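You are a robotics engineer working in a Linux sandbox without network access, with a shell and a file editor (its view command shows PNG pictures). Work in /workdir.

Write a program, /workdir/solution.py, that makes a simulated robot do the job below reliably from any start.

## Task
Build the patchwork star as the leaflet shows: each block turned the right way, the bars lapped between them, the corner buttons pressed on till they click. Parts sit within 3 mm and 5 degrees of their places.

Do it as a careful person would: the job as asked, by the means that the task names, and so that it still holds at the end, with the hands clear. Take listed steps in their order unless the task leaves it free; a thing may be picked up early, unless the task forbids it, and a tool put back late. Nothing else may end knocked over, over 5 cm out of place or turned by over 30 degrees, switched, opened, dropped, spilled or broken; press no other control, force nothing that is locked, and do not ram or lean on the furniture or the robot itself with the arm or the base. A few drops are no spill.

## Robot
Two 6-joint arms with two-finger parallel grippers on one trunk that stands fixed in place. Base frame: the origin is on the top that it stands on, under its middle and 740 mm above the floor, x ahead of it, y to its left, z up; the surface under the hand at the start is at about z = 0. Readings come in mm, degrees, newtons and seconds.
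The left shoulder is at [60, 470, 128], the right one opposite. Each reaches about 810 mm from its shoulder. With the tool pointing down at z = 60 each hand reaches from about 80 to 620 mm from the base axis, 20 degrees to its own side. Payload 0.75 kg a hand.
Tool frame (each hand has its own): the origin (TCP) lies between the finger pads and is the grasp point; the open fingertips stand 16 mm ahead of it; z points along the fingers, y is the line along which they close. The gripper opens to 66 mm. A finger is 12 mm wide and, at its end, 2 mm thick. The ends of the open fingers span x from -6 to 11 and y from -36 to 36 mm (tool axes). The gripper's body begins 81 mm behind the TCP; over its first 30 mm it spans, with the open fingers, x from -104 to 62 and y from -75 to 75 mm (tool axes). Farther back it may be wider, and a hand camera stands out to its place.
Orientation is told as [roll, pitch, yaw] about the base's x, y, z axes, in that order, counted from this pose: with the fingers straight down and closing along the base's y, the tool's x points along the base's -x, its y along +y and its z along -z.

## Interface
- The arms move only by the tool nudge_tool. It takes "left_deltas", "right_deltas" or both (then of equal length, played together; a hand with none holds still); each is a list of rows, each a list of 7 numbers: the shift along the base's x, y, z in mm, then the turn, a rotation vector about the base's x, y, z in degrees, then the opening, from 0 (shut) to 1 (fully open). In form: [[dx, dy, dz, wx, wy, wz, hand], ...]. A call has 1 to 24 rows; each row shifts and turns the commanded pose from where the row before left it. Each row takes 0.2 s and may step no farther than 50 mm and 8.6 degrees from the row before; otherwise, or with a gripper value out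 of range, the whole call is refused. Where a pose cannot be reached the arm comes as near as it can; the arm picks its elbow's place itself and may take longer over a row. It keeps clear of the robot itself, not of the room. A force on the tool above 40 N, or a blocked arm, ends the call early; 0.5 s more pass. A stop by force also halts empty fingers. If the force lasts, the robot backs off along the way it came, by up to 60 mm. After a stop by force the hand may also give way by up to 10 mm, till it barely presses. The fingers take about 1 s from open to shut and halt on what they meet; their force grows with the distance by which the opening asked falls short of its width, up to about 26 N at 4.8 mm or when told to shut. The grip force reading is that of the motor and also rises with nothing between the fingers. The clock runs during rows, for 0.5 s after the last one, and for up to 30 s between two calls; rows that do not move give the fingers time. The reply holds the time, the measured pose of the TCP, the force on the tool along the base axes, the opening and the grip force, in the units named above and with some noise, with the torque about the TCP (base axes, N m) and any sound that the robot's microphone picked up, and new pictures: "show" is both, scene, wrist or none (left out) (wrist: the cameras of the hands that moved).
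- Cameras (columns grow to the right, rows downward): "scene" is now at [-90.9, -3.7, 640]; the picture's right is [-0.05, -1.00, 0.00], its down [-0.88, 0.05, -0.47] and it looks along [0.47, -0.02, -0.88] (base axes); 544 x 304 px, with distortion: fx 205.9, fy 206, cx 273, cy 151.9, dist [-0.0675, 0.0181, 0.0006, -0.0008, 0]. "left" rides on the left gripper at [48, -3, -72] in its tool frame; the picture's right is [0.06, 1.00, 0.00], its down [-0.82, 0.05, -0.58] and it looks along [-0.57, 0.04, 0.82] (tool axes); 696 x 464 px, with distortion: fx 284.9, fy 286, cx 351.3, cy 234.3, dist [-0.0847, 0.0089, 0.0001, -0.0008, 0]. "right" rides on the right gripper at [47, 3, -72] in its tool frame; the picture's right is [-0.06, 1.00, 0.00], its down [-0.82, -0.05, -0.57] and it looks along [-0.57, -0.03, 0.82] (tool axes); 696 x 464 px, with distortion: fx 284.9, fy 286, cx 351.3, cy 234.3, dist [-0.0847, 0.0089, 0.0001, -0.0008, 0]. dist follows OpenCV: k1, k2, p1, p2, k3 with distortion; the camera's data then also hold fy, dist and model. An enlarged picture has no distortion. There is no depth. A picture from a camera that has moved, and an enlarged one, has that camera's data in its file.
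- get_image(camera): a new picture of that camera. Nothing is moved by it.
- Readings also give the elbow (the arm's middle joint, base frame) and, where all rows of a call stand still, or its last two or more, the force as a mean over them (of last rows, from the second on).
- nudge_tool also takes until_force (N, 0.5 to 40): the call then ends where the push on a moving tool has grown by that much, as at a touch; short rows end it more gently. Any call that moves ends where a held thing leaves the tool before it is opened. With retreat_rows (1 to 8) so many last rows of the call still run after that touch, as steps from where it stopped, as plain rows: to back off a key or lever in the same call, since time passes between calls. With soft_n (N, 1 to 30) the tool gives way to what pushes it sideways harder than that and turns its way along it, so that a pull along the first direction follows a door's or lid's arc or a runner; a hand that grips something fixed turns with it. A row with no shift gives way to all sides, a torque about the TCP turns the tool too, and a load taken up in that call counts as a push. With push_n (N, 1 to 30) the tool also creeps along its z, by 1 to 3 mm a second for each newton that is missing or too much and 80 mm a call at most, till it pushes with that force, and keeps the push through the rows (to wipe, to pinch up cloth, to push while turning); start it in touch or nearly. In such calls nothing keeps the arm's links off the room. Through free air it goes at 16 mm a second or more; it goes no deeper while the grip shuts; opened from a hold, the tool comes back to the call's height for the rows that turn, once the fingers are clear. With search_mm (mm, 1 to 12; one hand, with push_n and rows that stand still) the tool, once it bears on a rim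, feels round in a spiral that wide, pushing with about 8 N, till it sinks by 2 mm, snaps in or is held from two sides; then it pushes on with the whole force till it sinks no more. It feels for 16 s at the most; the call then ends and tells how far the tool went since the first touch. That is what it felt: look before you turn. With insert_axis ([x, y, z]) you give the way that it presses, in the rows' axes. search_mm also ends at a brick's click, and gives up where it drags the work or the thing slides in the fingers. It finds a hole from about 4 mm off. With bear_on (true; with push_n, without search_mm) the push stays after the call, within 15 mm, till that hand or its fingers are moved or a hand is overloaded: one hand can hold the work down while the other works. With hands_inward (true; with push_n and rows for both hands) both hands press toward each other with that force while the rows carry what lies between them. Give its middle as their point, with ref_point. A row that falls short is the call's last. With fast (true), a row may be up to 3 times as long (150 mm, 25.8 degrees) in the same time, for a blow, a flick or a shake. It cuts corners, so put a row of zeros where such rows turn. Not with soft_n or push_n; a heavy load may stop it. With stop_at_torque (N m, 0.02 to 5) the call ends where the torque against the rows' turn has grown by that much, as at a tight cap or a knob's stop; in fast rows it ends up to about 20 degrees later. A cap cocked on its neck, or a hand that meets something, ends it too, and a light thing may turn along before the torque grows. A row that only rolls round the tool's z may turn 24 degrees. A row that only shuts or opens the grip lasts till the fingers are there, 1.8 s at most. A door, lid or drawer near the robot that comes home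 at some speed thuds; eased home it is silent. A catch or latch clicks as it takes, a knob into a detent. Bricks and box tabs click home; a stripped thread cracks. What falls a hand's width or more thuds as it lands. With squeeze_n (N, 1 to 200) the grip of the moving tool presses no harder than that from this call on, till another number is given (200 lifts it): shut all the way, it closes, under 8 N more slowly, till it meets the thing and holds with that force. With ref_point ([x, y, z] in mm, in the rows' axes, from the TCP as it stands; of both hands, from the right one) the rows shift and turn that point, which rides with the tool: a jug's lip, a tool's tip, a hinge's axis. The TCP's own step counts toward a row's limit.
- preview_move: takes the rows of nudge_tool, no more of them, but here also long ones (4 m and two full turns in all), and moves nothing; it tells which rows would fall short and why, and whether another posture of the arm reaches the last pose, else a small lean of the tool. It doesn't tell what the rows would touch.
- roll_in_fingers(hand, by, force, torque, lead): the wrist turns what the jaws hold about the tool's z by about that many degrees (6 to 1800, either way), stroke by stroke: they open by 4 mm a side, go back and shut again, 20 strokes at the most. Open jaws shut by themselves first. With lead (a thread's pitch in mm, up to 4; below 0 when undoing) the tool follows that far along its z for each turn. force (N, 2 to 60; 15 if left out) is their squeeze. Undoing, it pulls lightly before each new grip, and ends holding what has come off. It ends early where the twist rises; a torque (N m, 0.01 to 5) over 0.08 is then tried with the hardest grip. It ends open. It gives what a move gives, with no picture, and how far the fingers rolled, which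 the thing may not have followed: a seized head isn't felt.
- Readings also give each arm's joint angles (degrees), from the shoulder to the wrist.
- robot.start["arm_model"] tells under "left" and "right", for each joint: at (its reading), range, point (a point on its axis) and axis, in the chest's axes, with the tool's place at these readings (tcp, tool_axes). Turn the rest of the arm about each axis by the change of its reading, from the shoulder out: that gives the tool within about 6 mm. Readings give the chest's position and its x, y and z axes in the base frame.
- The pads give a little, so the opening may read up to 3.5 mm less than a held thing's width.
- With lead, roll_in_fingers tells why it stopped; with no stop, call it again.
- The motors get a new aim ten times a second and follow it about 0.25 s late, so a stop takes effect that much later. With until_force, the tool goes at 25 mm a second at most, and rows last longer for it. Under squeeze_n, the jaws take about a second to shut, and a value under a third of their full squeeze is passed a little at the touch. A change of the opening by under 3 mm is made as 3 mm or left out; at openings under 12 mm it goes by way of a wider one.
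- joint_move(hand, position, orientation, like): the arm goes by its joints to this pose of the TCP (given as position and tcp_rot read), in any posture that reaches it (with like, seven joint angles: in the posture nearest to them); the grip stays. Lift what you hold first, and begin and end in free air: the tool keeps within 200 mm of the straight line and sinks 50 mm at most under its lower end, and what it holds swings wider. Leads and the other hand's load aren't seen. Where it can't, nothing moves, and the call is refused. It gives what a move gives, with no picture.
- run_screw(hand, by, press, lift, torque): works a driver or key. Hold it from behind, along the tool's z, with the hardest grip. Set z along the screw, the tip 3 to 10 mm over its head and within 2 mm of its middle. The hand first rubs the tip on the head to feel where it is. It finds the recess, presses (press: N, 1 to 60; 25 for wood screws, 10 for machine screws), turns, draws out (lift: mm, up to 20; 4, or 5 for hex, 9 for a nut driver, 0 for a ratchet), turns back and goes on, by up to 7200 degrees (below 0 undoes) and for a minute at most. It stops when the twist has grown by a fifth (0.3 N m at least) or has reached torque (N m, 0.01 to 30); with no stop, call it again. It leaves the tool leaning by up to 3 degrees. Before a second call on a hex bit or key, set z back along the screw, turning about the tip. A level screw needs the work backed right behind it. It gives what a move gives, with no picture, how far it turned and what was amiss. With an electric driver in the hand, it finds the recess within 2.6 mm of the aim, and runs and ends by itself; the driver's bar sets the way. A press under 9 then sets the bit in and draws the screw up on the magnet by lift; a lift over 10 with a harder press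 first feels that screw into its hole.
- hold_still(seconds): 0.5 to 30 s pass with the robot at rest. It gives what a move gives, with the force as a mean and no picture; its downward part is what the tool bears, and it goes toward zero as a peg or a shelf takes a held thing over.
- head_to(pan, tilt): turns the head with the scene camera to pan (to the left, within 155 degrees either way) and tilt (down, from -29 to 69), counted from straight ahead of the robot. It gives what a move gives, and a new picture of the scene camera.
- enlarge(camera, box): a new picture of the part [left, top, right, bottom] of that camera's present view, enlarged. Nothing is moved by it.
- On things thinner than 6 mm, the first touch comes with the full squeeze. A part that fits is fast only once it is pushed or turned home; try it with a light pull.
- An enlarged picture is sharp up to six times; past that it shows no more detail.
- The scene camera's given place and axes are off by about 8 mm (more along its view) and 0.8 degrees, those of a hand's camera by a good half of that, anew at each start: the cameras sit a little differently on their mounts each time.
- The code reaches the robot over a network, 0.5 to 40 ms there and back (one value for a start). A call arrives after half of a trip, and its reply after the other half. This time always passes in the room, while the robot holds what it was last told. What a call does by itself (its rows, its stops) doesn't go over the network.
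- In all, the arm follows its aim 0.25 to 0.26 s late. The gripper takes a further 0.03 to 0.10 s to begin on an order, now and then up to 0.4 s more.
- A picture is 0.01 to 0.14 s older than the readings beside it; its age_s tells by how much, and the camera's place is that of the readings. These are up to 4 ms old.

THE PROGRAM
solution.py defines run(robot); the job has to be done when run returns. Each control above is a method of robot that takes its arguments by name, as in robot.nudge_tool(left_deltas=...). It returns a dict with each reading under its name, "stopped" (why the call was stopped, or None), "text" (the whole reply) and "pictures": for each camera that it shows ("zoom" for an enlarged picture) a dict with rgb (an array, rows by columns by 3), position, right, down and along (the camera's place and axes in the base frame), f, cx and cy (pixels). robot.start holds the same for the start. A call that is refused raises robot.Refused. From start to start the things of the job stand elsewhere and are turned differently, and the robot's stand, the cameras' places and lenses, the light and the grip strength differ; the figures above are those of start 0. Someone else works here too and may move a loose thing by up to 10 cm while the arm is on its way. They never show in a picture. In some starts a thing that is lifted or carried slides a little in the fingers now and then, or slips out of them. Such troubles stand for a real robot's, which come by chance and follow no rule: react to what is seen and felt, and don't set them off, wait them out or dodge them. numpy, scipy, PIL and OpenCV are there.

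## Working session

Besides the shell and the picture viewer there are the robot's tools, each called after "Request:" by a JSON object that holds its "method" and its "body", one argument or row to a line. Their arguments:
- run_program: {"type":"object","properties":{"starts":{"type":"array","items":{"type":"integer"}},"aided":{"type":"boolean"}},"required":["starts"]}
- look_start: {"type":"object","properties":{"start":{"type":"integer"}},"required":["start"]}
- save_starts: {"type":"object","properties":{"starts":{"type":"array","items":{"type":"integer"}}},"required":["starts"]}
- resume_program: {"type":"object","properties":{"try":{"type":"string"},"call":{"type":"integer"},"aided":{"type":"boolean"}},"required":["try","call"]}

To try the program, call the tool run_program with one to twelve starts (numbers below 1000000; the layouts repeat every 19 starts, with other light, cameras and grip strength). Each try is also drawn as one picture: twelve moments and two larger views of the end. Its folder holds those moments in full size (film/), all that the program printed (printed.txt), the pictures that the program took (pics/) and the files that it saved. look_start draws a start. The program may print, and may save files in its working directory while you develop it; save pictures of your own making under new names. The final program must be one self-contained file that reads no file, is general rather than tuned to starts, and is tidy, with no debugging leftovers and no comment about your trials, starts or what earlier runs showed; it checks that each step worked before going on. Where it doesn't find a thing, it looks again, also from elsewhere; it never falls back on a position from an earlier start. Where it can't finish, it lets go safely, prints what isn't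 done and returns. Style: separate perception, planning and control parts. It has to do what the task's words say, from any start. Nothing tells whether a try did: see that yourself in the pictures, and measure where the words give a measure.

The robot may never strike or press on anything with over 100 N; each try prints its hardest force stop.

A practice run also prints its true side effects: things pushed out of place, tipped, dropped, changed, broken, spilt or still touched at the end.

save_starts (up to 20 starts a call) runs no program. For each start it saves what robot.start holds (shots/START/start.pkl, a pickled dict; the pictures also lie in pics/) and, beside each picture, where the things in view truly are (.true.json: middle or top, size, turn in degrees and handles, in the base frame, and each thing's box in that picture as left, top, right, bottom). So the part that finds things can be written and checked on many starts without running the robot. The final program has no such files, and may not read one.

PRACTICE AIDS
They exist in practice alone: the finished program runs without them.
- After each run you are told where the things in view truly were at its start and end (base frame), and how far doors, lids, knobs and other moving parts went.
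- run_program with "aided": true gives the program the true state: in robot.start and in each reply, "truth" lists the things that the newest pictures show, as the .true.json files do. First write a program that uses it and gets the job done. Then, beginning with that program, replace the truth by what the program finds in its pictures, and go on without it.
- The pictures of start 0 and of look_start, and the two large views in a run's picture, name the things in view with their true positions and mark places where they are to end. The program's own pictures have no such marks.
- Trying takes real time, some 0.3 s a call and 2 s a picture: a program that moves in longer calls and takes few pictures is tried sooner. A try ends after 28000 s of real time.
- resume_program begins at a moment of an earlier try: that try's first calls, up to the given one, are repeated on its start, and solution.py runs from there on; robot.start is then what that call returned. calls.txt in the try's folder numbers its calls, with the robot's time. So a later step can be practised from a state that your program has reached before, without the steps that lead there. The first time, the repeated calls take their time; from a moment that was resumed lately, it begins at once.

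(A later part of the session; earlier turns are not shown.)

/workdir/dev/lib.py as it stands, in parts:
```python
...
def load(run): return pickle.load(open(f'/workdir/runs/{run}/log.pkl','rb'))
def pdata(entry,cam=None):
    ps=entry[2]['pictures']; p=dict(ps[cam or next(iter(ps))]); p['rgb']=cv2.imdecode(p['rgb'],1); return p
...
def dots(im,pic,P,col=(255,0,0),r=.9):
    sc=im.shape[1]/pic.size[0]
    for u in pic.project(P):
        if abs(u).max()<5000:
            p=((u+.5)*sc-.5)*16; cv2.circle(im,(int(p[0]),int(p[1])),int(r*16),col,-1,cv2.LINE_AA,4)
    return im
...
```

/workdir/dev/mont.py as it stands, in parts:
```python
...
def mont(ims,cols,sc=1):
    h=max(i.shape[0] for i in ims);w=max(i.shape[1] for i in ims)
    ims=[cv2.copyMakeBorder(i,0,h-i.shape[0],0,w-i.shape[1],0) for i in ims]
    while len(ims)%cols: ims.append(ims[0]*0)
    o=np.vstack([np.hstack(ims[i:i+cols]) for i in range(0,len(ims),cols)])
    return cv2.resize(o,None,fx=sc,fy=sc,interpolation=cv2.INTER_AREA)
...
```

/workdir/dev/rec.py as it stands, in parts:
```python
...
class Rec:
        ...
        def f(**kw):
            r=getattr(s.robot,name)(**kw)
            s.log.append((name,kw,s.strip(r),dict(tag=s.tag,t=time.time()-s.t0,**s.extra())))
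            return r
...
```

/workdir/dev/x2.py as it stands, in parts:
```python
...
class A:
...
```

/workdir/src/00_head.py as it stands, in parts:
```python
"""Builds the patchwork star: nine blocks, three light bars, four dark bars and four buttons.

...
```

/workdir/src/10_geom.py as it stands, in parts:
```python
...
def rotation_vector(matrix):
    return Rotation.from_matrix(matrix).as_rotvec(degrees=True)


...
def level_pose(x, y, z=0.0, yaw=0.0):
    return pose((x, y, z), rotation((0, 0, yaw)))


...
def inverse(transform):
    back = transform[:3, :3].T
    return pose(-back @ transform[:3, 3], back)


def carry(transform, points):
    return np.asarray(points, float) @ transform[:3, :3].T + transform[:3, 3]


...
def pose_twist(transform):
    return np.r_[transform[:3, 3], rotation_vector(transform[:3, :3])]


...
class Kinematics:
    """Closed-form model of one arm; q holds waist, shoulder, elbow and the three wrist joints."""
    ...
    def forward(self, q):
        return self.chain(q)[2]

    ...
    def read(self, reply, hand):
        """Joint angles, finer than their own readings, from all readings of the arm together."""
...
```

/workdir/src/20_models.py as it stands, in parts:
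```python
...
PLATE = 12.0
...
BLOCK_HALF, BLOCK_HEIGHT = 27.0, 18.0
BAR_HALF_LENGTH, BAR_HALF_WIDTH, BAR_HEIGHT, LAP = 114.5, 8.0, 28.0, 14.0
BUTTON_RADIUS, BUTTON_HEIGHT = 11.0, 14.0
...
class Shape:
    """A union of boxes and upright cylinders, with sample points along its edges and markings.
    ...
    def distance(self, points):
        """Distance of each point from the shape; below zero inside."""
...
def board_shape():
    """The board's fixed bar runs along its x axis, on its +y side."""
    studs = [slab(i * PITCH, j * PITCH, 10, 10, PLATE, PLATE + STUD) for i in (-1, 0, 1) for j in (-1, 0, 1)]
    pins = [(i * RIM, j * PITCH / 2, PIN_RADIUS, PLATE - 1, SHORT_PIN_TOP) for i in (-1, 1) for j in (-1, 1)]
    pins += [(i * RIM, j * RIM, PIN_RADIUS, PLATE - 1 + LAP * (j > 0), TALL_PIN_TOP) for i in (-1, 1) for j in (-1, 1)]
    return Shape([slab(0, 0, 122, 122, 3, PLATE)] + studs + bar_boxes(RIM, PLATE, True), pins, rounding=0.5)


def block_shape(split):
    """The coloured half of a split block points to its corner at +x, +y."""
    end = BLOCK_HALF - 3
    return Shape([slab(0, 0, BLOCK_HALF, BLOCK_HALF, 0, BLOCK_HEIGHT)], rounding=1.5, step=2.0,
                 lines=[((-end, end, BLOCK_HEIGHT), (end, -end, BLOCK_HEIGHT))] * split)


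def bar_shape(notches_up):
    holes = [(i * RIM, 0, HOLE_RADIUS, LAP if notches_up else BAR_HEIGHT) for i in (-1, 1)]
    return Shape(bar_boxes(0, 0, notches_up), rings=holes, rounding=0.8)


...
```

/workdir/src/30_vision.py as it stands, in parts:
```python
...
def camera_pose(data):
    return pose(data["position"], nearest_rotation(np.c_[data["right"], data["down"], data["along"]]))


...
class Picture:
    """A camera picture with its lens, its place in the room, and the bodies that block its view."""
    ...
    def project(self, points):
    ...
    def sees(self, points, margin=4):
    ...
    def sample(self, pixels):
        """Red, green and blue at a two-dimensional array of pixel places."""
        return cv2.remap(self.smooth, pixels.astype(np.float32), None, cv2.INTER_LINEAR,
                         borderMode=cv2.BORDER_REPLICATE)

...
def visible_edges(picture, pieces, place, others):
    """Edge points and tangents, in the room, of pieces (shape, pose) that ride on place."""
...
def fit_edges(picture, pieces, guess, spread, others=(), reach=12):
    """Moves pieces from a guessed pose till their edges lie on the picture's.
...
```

View /workdir/tmp/a.png

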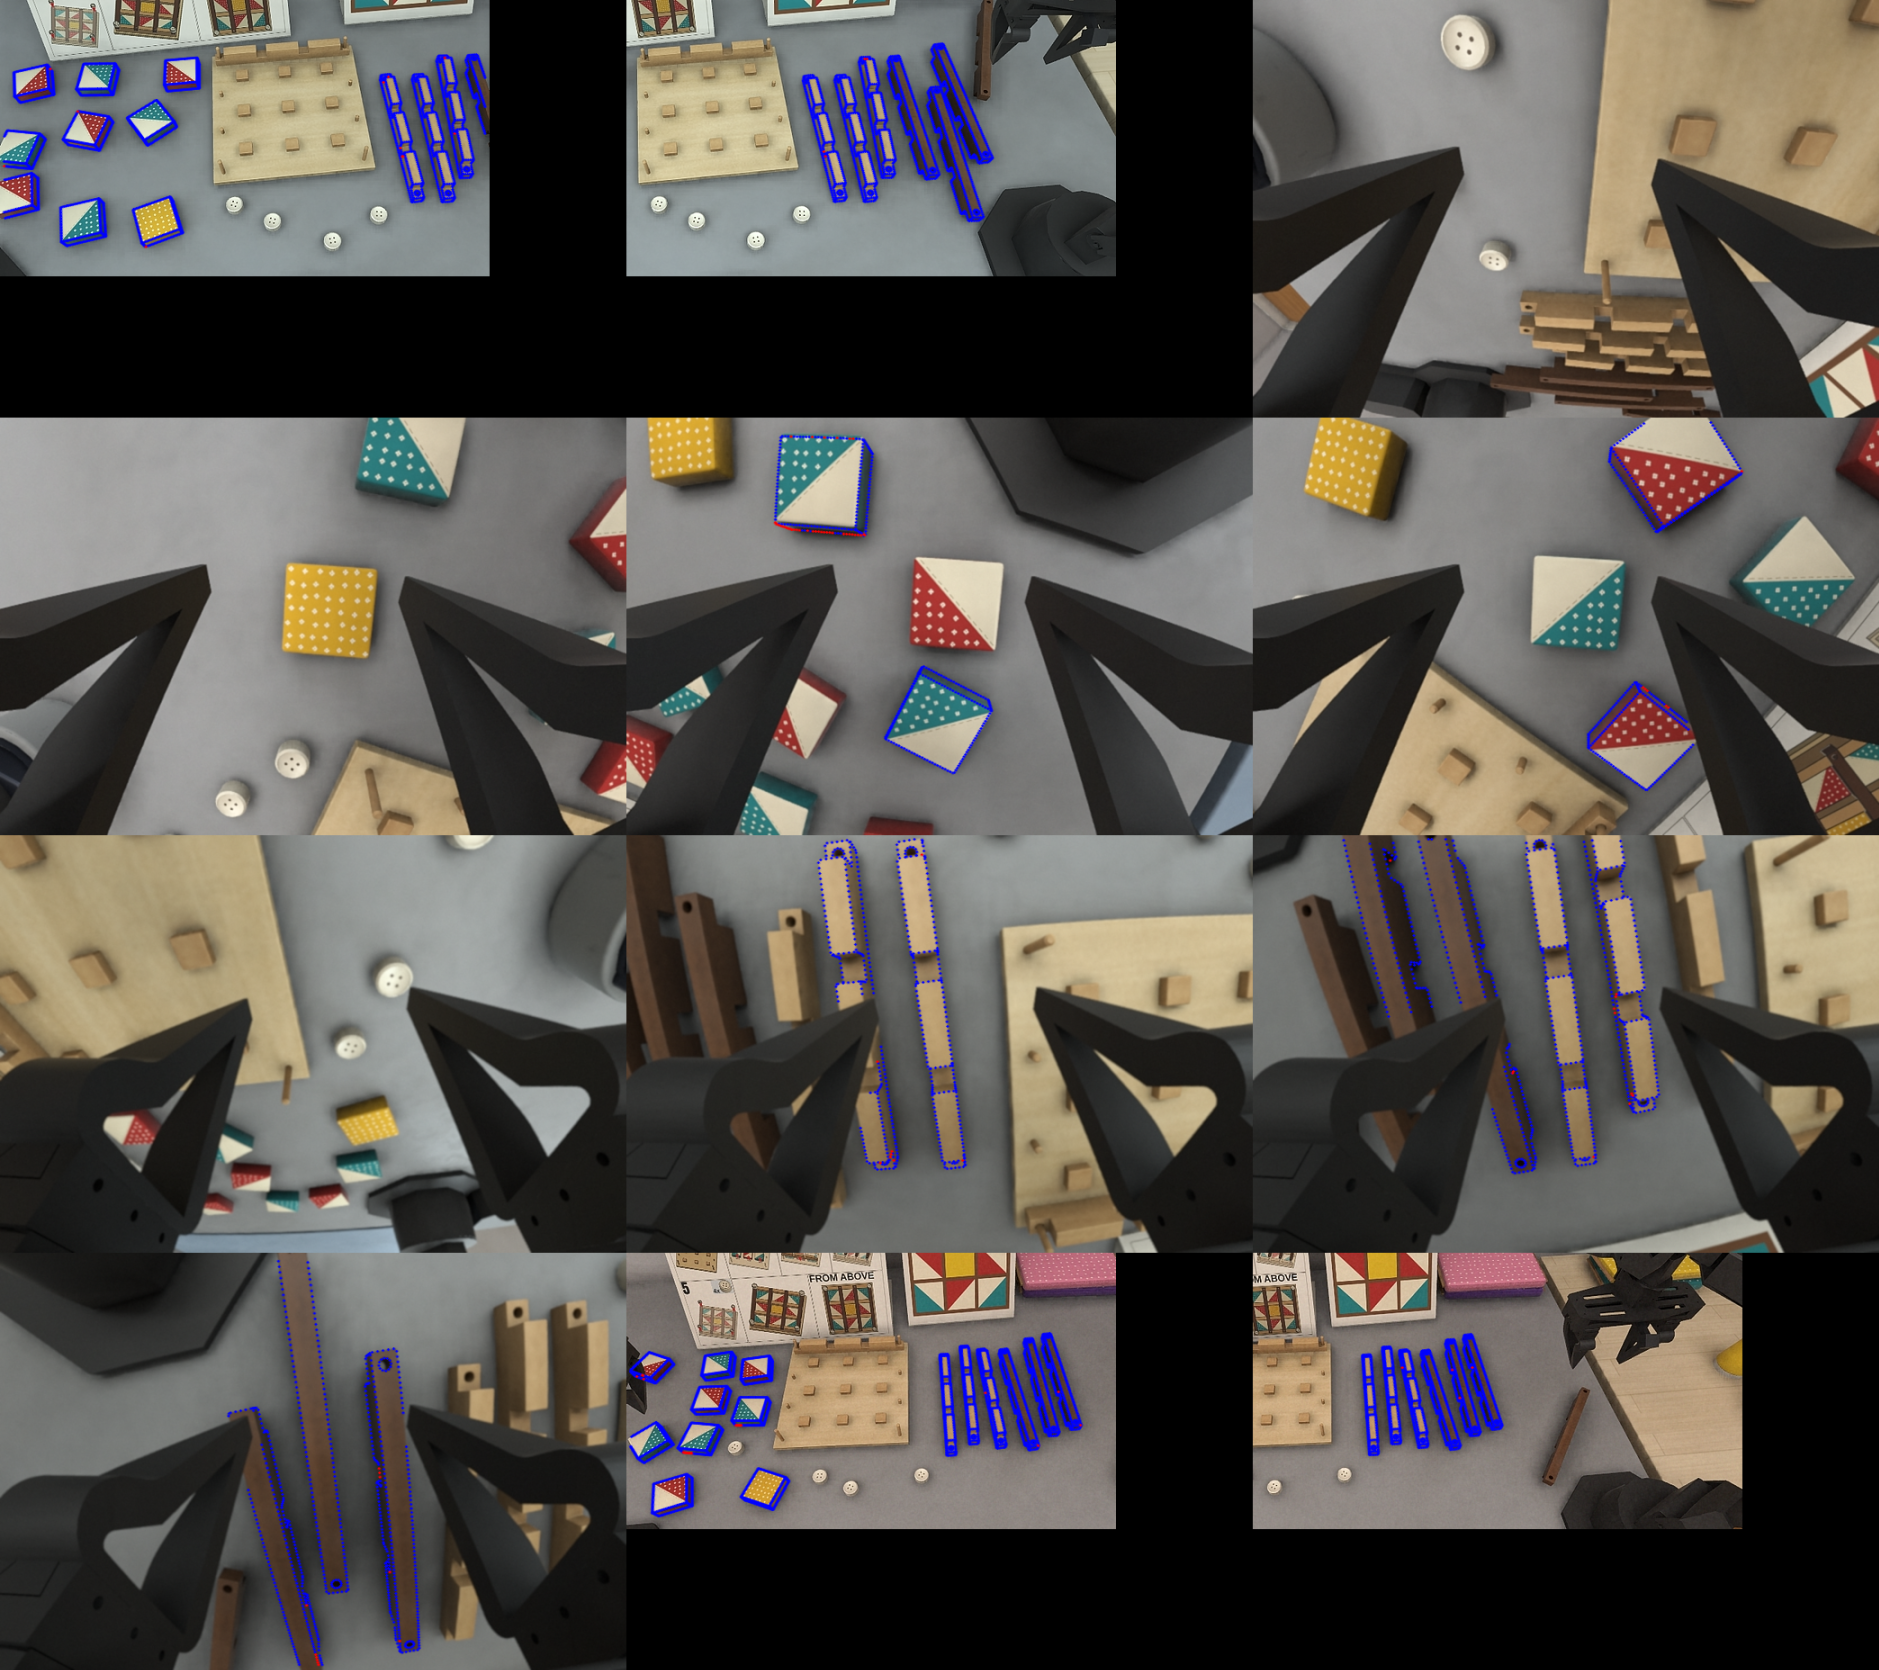

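```bash
cd /workdir && cat >> src/20_models.py <<'E'

# Colours as (log red/green, log blue/green, log brightness) against the grey table, with their tolerances.
COLOURS = {
    "grey": ((0.0, 0.0, -0.15), (0.035, 0.04, 0.3)),
    "cream": ((0.04, -0.1, 0.36), (0.035, 0.05, 0.16)),
    "board": ((0.11, -0.23, 0.22), (0.035, 0.045, 0.3)),
    "light": ((0.18, -0.31, 0.0), (0.035, 0.045, 0.3)),
    "dark": ((0.3, -0.25, -0.7), (0.07, 0.07, 0.28)),
    "red": ((0.8, -0.06, -0.5), (0.22, 0.06, 0.35)),
    "teal": ((-0.65, 0.0, -0.4), (0.22, 0.06, 0.35)),
    "yellow": ((0.21, -0.9, -0.15), (0.05, 0.2, 0.35)),
}
UNSEEN = 1 << len(COLOURS)


def colour_bits(*names):
    return sum(1 << list(COLOURS).index(name) for name in set(names))


def lattice(xs, ys, zs):
    return np.stack(np.meshgrid(xs, ys, zs, indexing="ij"), axis=-1).reshape(-1, 3).astype(float)


class Kind:
    """A sort of part: its shape, the turn after which it looks the same, and the colours it shows."""

    def __init__(self, name, family, shape, half_size, height, symmetry, colours):
        self.name, self.family, self.shape, self.symmetry = name, family, shape, symmetry
        self.half_size, self.height = np.array(half_size, float), height
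        self.colours = colour_bits(*colours)
        xs, ys = (np.linspace(3 - half, half - 3, int(np.clip(half / 4.5, 2, 14))) for half in half_size)
        probes = lattice(xs, ys, (4, height - 1))
        if family == "bar":
            probes = lattice(xs, ys, (4, LAP - 1, LAP + 1, height - 1))
        self.probes = probes[shape.distance(probes) < 0]
        self.paint = np.full(len(self.probes), self.colours)
        if "cream" in colours and family == "block" and symmetry == 360:
            top, across = self.probes[:, 2] > height / 2, self.probes[:, :2].sum(1)
            self.paint[top & (across > 3)] = colour_bits(colours[0])
            self.paint[top & (across < -3)] = colour_bits("cream")
        around = lattice(*(np.linspace(-half - 10, half + 10, int(np.clip(half / 5, 4, 12))) for half in half_size), [0])
        self.halo = around[(abs(around[:, :2]) > self.half_size + 9).any(1)]


BLOCK_SIZE, BAR_SIZE = (BLOCK_HALF, BLOCK_HALF), (BAR_HALF_LENGTH, BAR_HALF_WIDTH)
TEAL = Kind("teal block", "block", block_shape(True), BLOCK_SIZE, BLOCK_HEIGHT, 360, ("teal", "cream"))
RED = Kind("red block", "block", block_shape(True), BLOCK_SIZE, BLOCK_HEIGHT, 360, ("red", "cream"))
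YELLOW = Kind("yellow block", "block", block_shape(False), BLOCK_SIZE, BLOCK_HEIGHT, 90, ("yellow",))
LIGHT = Kind("light bar", "bar", bar_shape(True), BAR_SIZE, BAR_HEIGHT, 180, ("light",))
DARK = Kind("dark bar", "bar", bar_shape(False), BAR_SIZE, BAR_HEIGHT, 180, ("dark",))
BUTTON = Kind("button", "button", Shape(cylinders=[(0, 0, BUTTON_RADIUS, 0, BUTTON_HEIGHT)], rounding=1.0, step=1.5),
              (BUTTON_RADIUS, BUTTON_RADIUS), BUTTON_HEIGHT, 0, ("cream",))
BOARD = Kind("board", "board", board_shape(), (122, 122), PLATE, 90, ("board", "light"))
PARTS = (TEAL, RED, YELLOW, LIGHT, DARK, BUTTON)
E
sed -i '/^BOARD = board_shape()$/d' src/20_models.py
cat > src/35_find.py <<'E'

# ======================================================================================
# Perception: finding the parts by their colours
# ======================================================================================

CELL = 2.0
LAYER = 4.5
TABLE_X, TABLE_Y = np.arange(-80, 760, CELL), np.arange(-780, 780, CELL)


def table_colour(pictures):
    """The colour of the table in one camera: the commonest nearly grey one where the table should be."""
    spots = lattice(np.arange(80, 500, 8), np.arange(-520, 520, 8), [0])
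    colours = np.vstack([picture.sample(picture.project(spots)[None])[0][picture.sees(spots)] for picture in pictures])
    logs = np.log(colours)
    tints = logs[:, [0, 2]] - logs[:, [1]]
    centre, lit = np.zeros(2), logs.mean(1) > np.percentile(logs.mean(1), 90) - 0.8
    for radius in (0.16, 0.1, 0.06, 0.06):
        grey = lit & (np.linalg.norm(tints - centre, axis=1) < radius)
        centre = np.median(tints[grey], axis=0)
    return np.median(colours[grey], axis=0)


def colour_map(picture, white):
    """For each pixel, the bit of the colour that it most likely shows."""
    logs = np.log(cv2.GaussianBlur(picture.smooth, (0, 0), 0.7) / white).astype(np.float32)
    features = np.dstack([logs[..., 0] - logs[..., 1], logs[..., 2] - logs[..., 1], logs.mean(2)])
    costs = [(((features - np.float32(middle)) / np.float32(tolerance)) ** 2).sum(2) + 2 * np.log(tolerance).sum()
             for middle, tolerance in COLOURS.values()]
    return (1 << np.argmin(costs, axis=0)).astype(np.int16)


class ColourView:
    """The colours that a picture shows at points of the room."""

    def __init__(self, picture, white):
        self.picture = picture
        self.map = colour_map(picture, white)
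        self.layers = {}

    def at(self, points):
        seen = self.picture.sees(points)
        columns, rows = np.round(self.picture.project(points[seen])).astype(int).T
        bits = np.full(len(points), UNSEEN, np.int16)
        bits[seen] = self.map[rows, columns]
        return bits

    def layer(self, height):
        """The colours on a level grid over the table."""
        level = int(round(height / LAYER))
        if level not in self.layers:
            self.layers[level] = self.at(lattice(TABLE_X, TABLE_Y, [level * LAYER])).reshape(len(TABLE_X), -1)
        return self.layers[level]

    def likeness(self, kind, place):
        """The share of a part at this place that shows its colours."""
        bits = self.at(carry(place, kind.probes))
        return np.sum(bits & kind.paint > 0) / max(np.sum(bits != UNSEEN), 0.25 * len(bits))

    def shares(self, seeds, points, wanted):
        """For each grid cell in seeds, the share of points around it that show a wanted colour."""
        hits, seen = np.zeros(len(seeds)), np.zeros(len(seeds))
        for (x, y, z), bits in zip(points, wanted):
            found = self.layer(z).take(seeds + int(round(x / CELL)) * len(TABLE_Y) + int(round(y / CELL)), mode="clip")
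            hits += found & bits > 0
            seen += found != UNSEEN
        return hits / np.maximum(seen, 0.7 * len(points))

    def candidates(self, kind, limit, allowed):
        """Level poses on the table at which the colours suit the kind, best first."""
        stride = {"board": 4, "button": 1}.get(kind.family, 2)
        rows, columns = np.nonzero((self.layer(kind.height)[::stride, ::stride] != colour_bits("grey"))
                                   & (self.layer(4)[::stride, ::stride] & kind.colours > 0 if kind != BOARD else True))
        places = np.c_[TABLE_X[rows * stride], TABLE_Y[columns * stride]]
        keep = allowed(places)
        seeds, places = (stride * (rows * len(TABLE_Y) + columns))[keep], places[keep]
        best, best_yaw = np.zeros(len(seeds)), np.zeros(len(seeds))
        for yaw in np.arange(0, max(kind.symmetry, 1), 10 if kind.family == "block" else 3):
            turn = level_pose(0, 0, 0, yaw)
            body = self.shares(seeds, carry(turn, kind.probes), kind.paint)
            halo = self.shares(seeds, carry(turn, kind.halo), itertools.repeat(colour_bits("grey")))
            score = (body > 0.55) * (body + 0.4 * halo)
            best_yaw[score > best] = yaw
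            best = np.maximum(best, score)
        poses = []
        while len(poses) < limit and len(best) and best.max() > 0:
            index = np.argmax(best)
            poses.append(level_pose(*places[index], 0, best_yaw[index]))
            offsets = carry(inverse(poses[-1]), np.c_[places, 0 * best])[:, :2]
            best[(abs(offsets) < kind.half_size + 4).all(1)] = 0
        return poses


def on_table(places):
    return (places[:, 0] > 50) & (places[:, 0] < 640) & (abs(places[:, 1]) < 640)


def find_board(view, pieces):
    """The best fit of the board, with the pieces that it carries, anywhere on the table."""
    fits = []
    for guess in view.candidates(BOARD, 2, lambda places: on_table(places) & (abs(places[:, 1]) < 400)):
        for yaw in (0, 90, 180, 270):
            fits.append(fit_edges(view.picture, pieces, guess @ level_pose(0, 0, 0, yaw), (8, 8, 8, 0.8, 0.8, 3), reach=8))
    return max(fits, key=lambda fit: fit.quality, default=None)


def find_parts(view, kind, allowed, others=()):
    """Poses of the parts of one kind that lie on the table, each with a score."""
    found = []
    for guess in view.candidates(kind, 10, allowed):
        fit = fit_edges(view.picture, [(kind.shape, np.eye(4))], guess, (4, 4, 1, 0.3, 0.3, 5), others, reach=6)
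        score = (fit.quality + view.likeness(kind, fit.place)) / 2
        found.append((score, kind, fit.place, fit.quality))
    return found
E
cat > tmp/det1.py <<'E'
import sys; sys.path.insert(0,'dev'); from lib import *
PAL=np.zeros((300,3),np.uint8)
for i,c in enumerate([(110,110,110),(255,255,255),(150,220,240),(0,140,255),(20,50,110),(0,0,230),(160,160,0),(0,240,240),(0,0,0)]): PAL[1<<i]=c
ims=[]
for st in range(10):
    L=load(f'008_start{st}'); tr=L[0][2]['truth']; B0=level_pose(*tr[0]['centre'][:2],0,tr[0]['yaw'])
    pics=[Picture(d,camera_pose(d)) for l in L[1:] if l[3]['tag']=='scene' for d in [pdata(l)]]
    white=table_colour(pics); t0=time.time()
    v=ColourView(pics[1],white); f=find_board(v,[(BOARD.shape,I4)]); print(st,white,pose_twist(inverse(B0)@f.place),round(f.quality,2),round(time.time()-t0,1))
    for p in pics: p.place=B0@inverse(f.place)@p.place
    for p in pics[1:]:
        v=ColourView(p,white); im=PAL[v.map]; t0=time.time(); o=[]
        for k in PARTS:
            r=find_parts(v,k,on_table); o.append(k.name[:4]+' '+' '.join('%d/%d'%(100*x[3],200*x[0]-100*x[3]) for x in r))
            for x in r:
                if x[0]>.6: dots(im,p,visible_edges(p,[(k.shape,I4)],x[2],[])[0],(255,0,0) if x[0]>.8 else (255,0,255),.6)
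        if st<3: print('   ',' | '.join(o),round(time.time()-t0,1))
        ims.append(im)
cv2.imwrite('tmp/a.png',mont(ims[:18],3,1))
E
python3 tmp/det1.py
```

```text
0 [184.14 174.68 162.27] [11.38 -3.25 -3.57 -0.07 -0.56 -0.14] 0.96 0.8
    teal 95/94 90/100 90/94 95/93 55/80 56/72 56/95 63/79 67/62 53/70 | red  98/94 100/88 98/94 93/95 63/79 63/79 73/65 67/55 61/72 60/63 | yell 99/95 58/63 | ligh 89/92 96/80 94/84 97/95 76/88 97/95 44/59 38/51 31/52 38/48 | dark 96/100 95/100 67/71 96/100 | butt  1.0
    teal 91/93 54/83 53/91 61/76 74/72 57/61 75/75 63/81 52/69 50/73 | red  99/94 59/97 74/69 68/58 54/55 73/54 53/43 57/48 63/51 60/55 | yell 96/95 58/72 | ligh 89/91 94/72 93/81 96/96 96/96 58/83 43/56 38/46 51/57 39/49 | dark 99/100 96/99 97/100 96/100 96/99 61/69 62/65 | butt  1.0
1 [140.24 148.58 148.67] [11.12 -1.5   5.43  0.34  0.28 -0.43] 1.0 0.8
    teal 95/100 98/98 97/95 98/98 57/67 59/85 48/70 51/74 60/73 46/61 | red  100/94 97/90 97/100 95/100 59/83 48/70 51/74 57/53 68/68 43/59 | yell 98/95 | ligh 97/98 97/93 98/89 94/98 61/73 46/63 39/60 35/55 58/58 29/56 | dark 60/79 | butt  0.9
    teal 62/66 50/62 61/72 44/67 48/63 29/65 46/57 73/50 | red  50/62 62/54 61/66 48/63 29/65 46/57 29/50 | yell  | ligh 97/98 98/96 96/89 92/97 61/80 60/83 60/78 48/61 48/64 41/52 | dark 82/97 63/59 99/100 98/100 83/93 42/76 99/100 76/95 44/78 55/79 | butt  0.9
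2 [141.09 139.66 137.03] [-4.23  6.57  8.01  0.27  0.3   0.31] 0.98 0.8
    teal 95/95 86/99 90/97 95/95 48/95 48/72 59/94 51/72 57/79 40/66 | red  96/95 92/94 99/100 95/98 53/98 57/79 61/61 51/65 64/68 41/68 | yell 98/93 | ligh 88/100 95/94 97/70 97/97 64/90 96/97 37/77 41/58 33/54 34/51 | dark 95/99 70/89 50/75 39/77 45/52 | butt  1.0
    teal 47/77 56/94 51/95 45/76 52/73 54/87 53/80 54/77 66/68 46/58 | red  47/77 54/97 54/77 52/66 54/84 41/62 30/71 50/61 35/58 39/59 | yell  | ligh 89/97 96/97 98/70 96/97 62/89 95/97 35/61 45/67 31/51 41/56 | dark 94/100 96/99 55/81 96/100 97/100 95/99 50/71 48/71 43/67 49/52 | butt  1.0
3 [152.19 158.66 160.21] [ 3.97  1.22  4.65 -0.17 -0.06 -0.11] 0.98 0.8
4 [137.65 133.14 133.77] [ 3.17 -5.21 -2.04 -0.71  0.03 -0.07] 0.98 0.8
5 [140.55 132.35 127.4 ] [-14.1  -16.13  -3.9   -0.48  -0.06   0.93] 0.98 0.8
6 [138.13 135.3  132.  ] [-0.79 13.44  5.2   0.99  0.06  0.95] 0.98 0.8
7 [131.76 124.53 118.66] [ 0.73  9.45 -9.    0.1   0.42 -0.4 ] 0.99 0.8
8 [155.18 145.59 135.25] [-19.92 -11.46   3.32   0.23   0.34   1.05] 0.99 0.8
9 [136.03 136.23 130.32] [-8.9   6.12  1.96  0.04  0.6   0.46] 0.98 0.8src:565: RuntimeWarning: invalid value encountered in divide
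```

View /workdir/tmp/a.png

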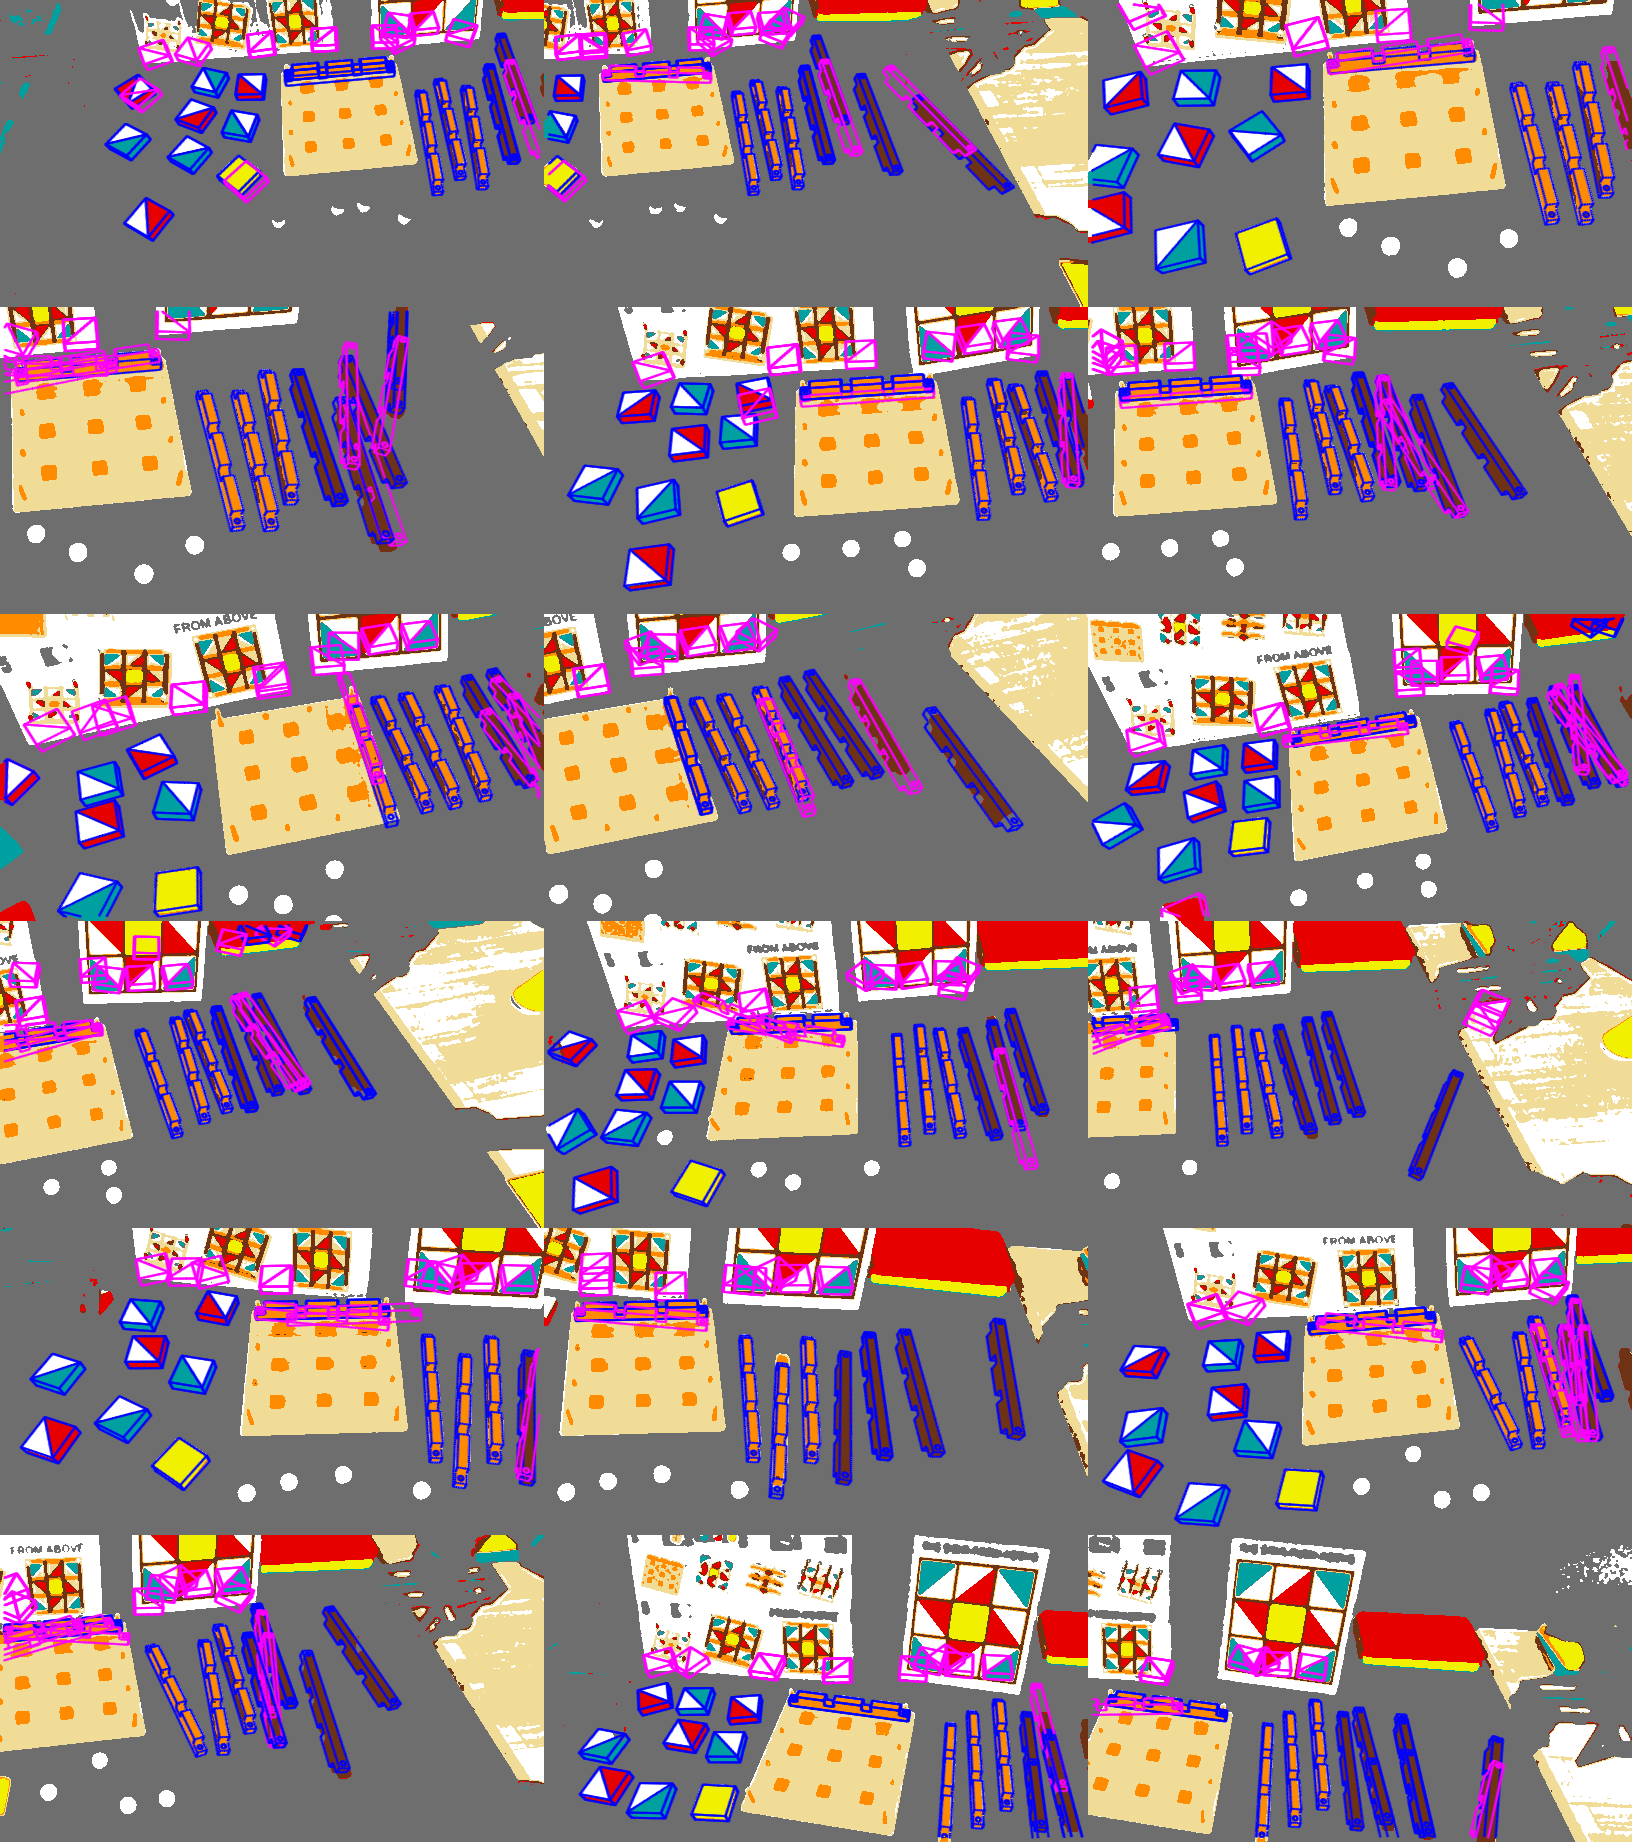

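```bash
cd /workdir && cat > tmp/an7.py <<'E'
import sys; sys.path.insert(0,'dev'); from lib import *
for st in (0,3):
  L=load(f'008_start{st}'); K=Kinematics(L[0][2],'left')
  for k,l in enumerate(L[:52]):
    if k and l[0]=='nudge_tool' and 'left_deltas' in l[1]:
        q=K.read(l[2],'left'); qc=l[3]['qc'][-1]; A,B=K.forward(q),K.forward(qc)
        print(k,len(l[1]['left_deltas']),round(l[2]['clock']-L[k-1][2]['clock'],1),q.round(0),(q-qc),A[:3,3]-B[:3,3],rotation_vector(A[:3,:3]@B[:3,:3].T))
E
python3 tmp/an7.py
```

```text
1 10 2.6 [ 26. -28. 117.   0.  91.  25.] [ 0.25  0.46 -1.68  0.01  1.22 -0.1 ] [ 1.69 -1.86  7.14] [-0.02 -0.01 -0.35]Traceback (most recent call last):
  File "/workdir/tmp/an7.py", line 7, in <module>
    print(k,len(l[1]['left_deltas']),round(l[2]['clock']-L[k-1][2]['clock'],1),q.round(0),(q-qc),A[:3,3]-B[:3,3],rotation_vector(A[:3,:3]@B[:3,:3].T))
                                                         ~~~~~~~~~^^^^^^^^^
KeyError: 'clock'
```

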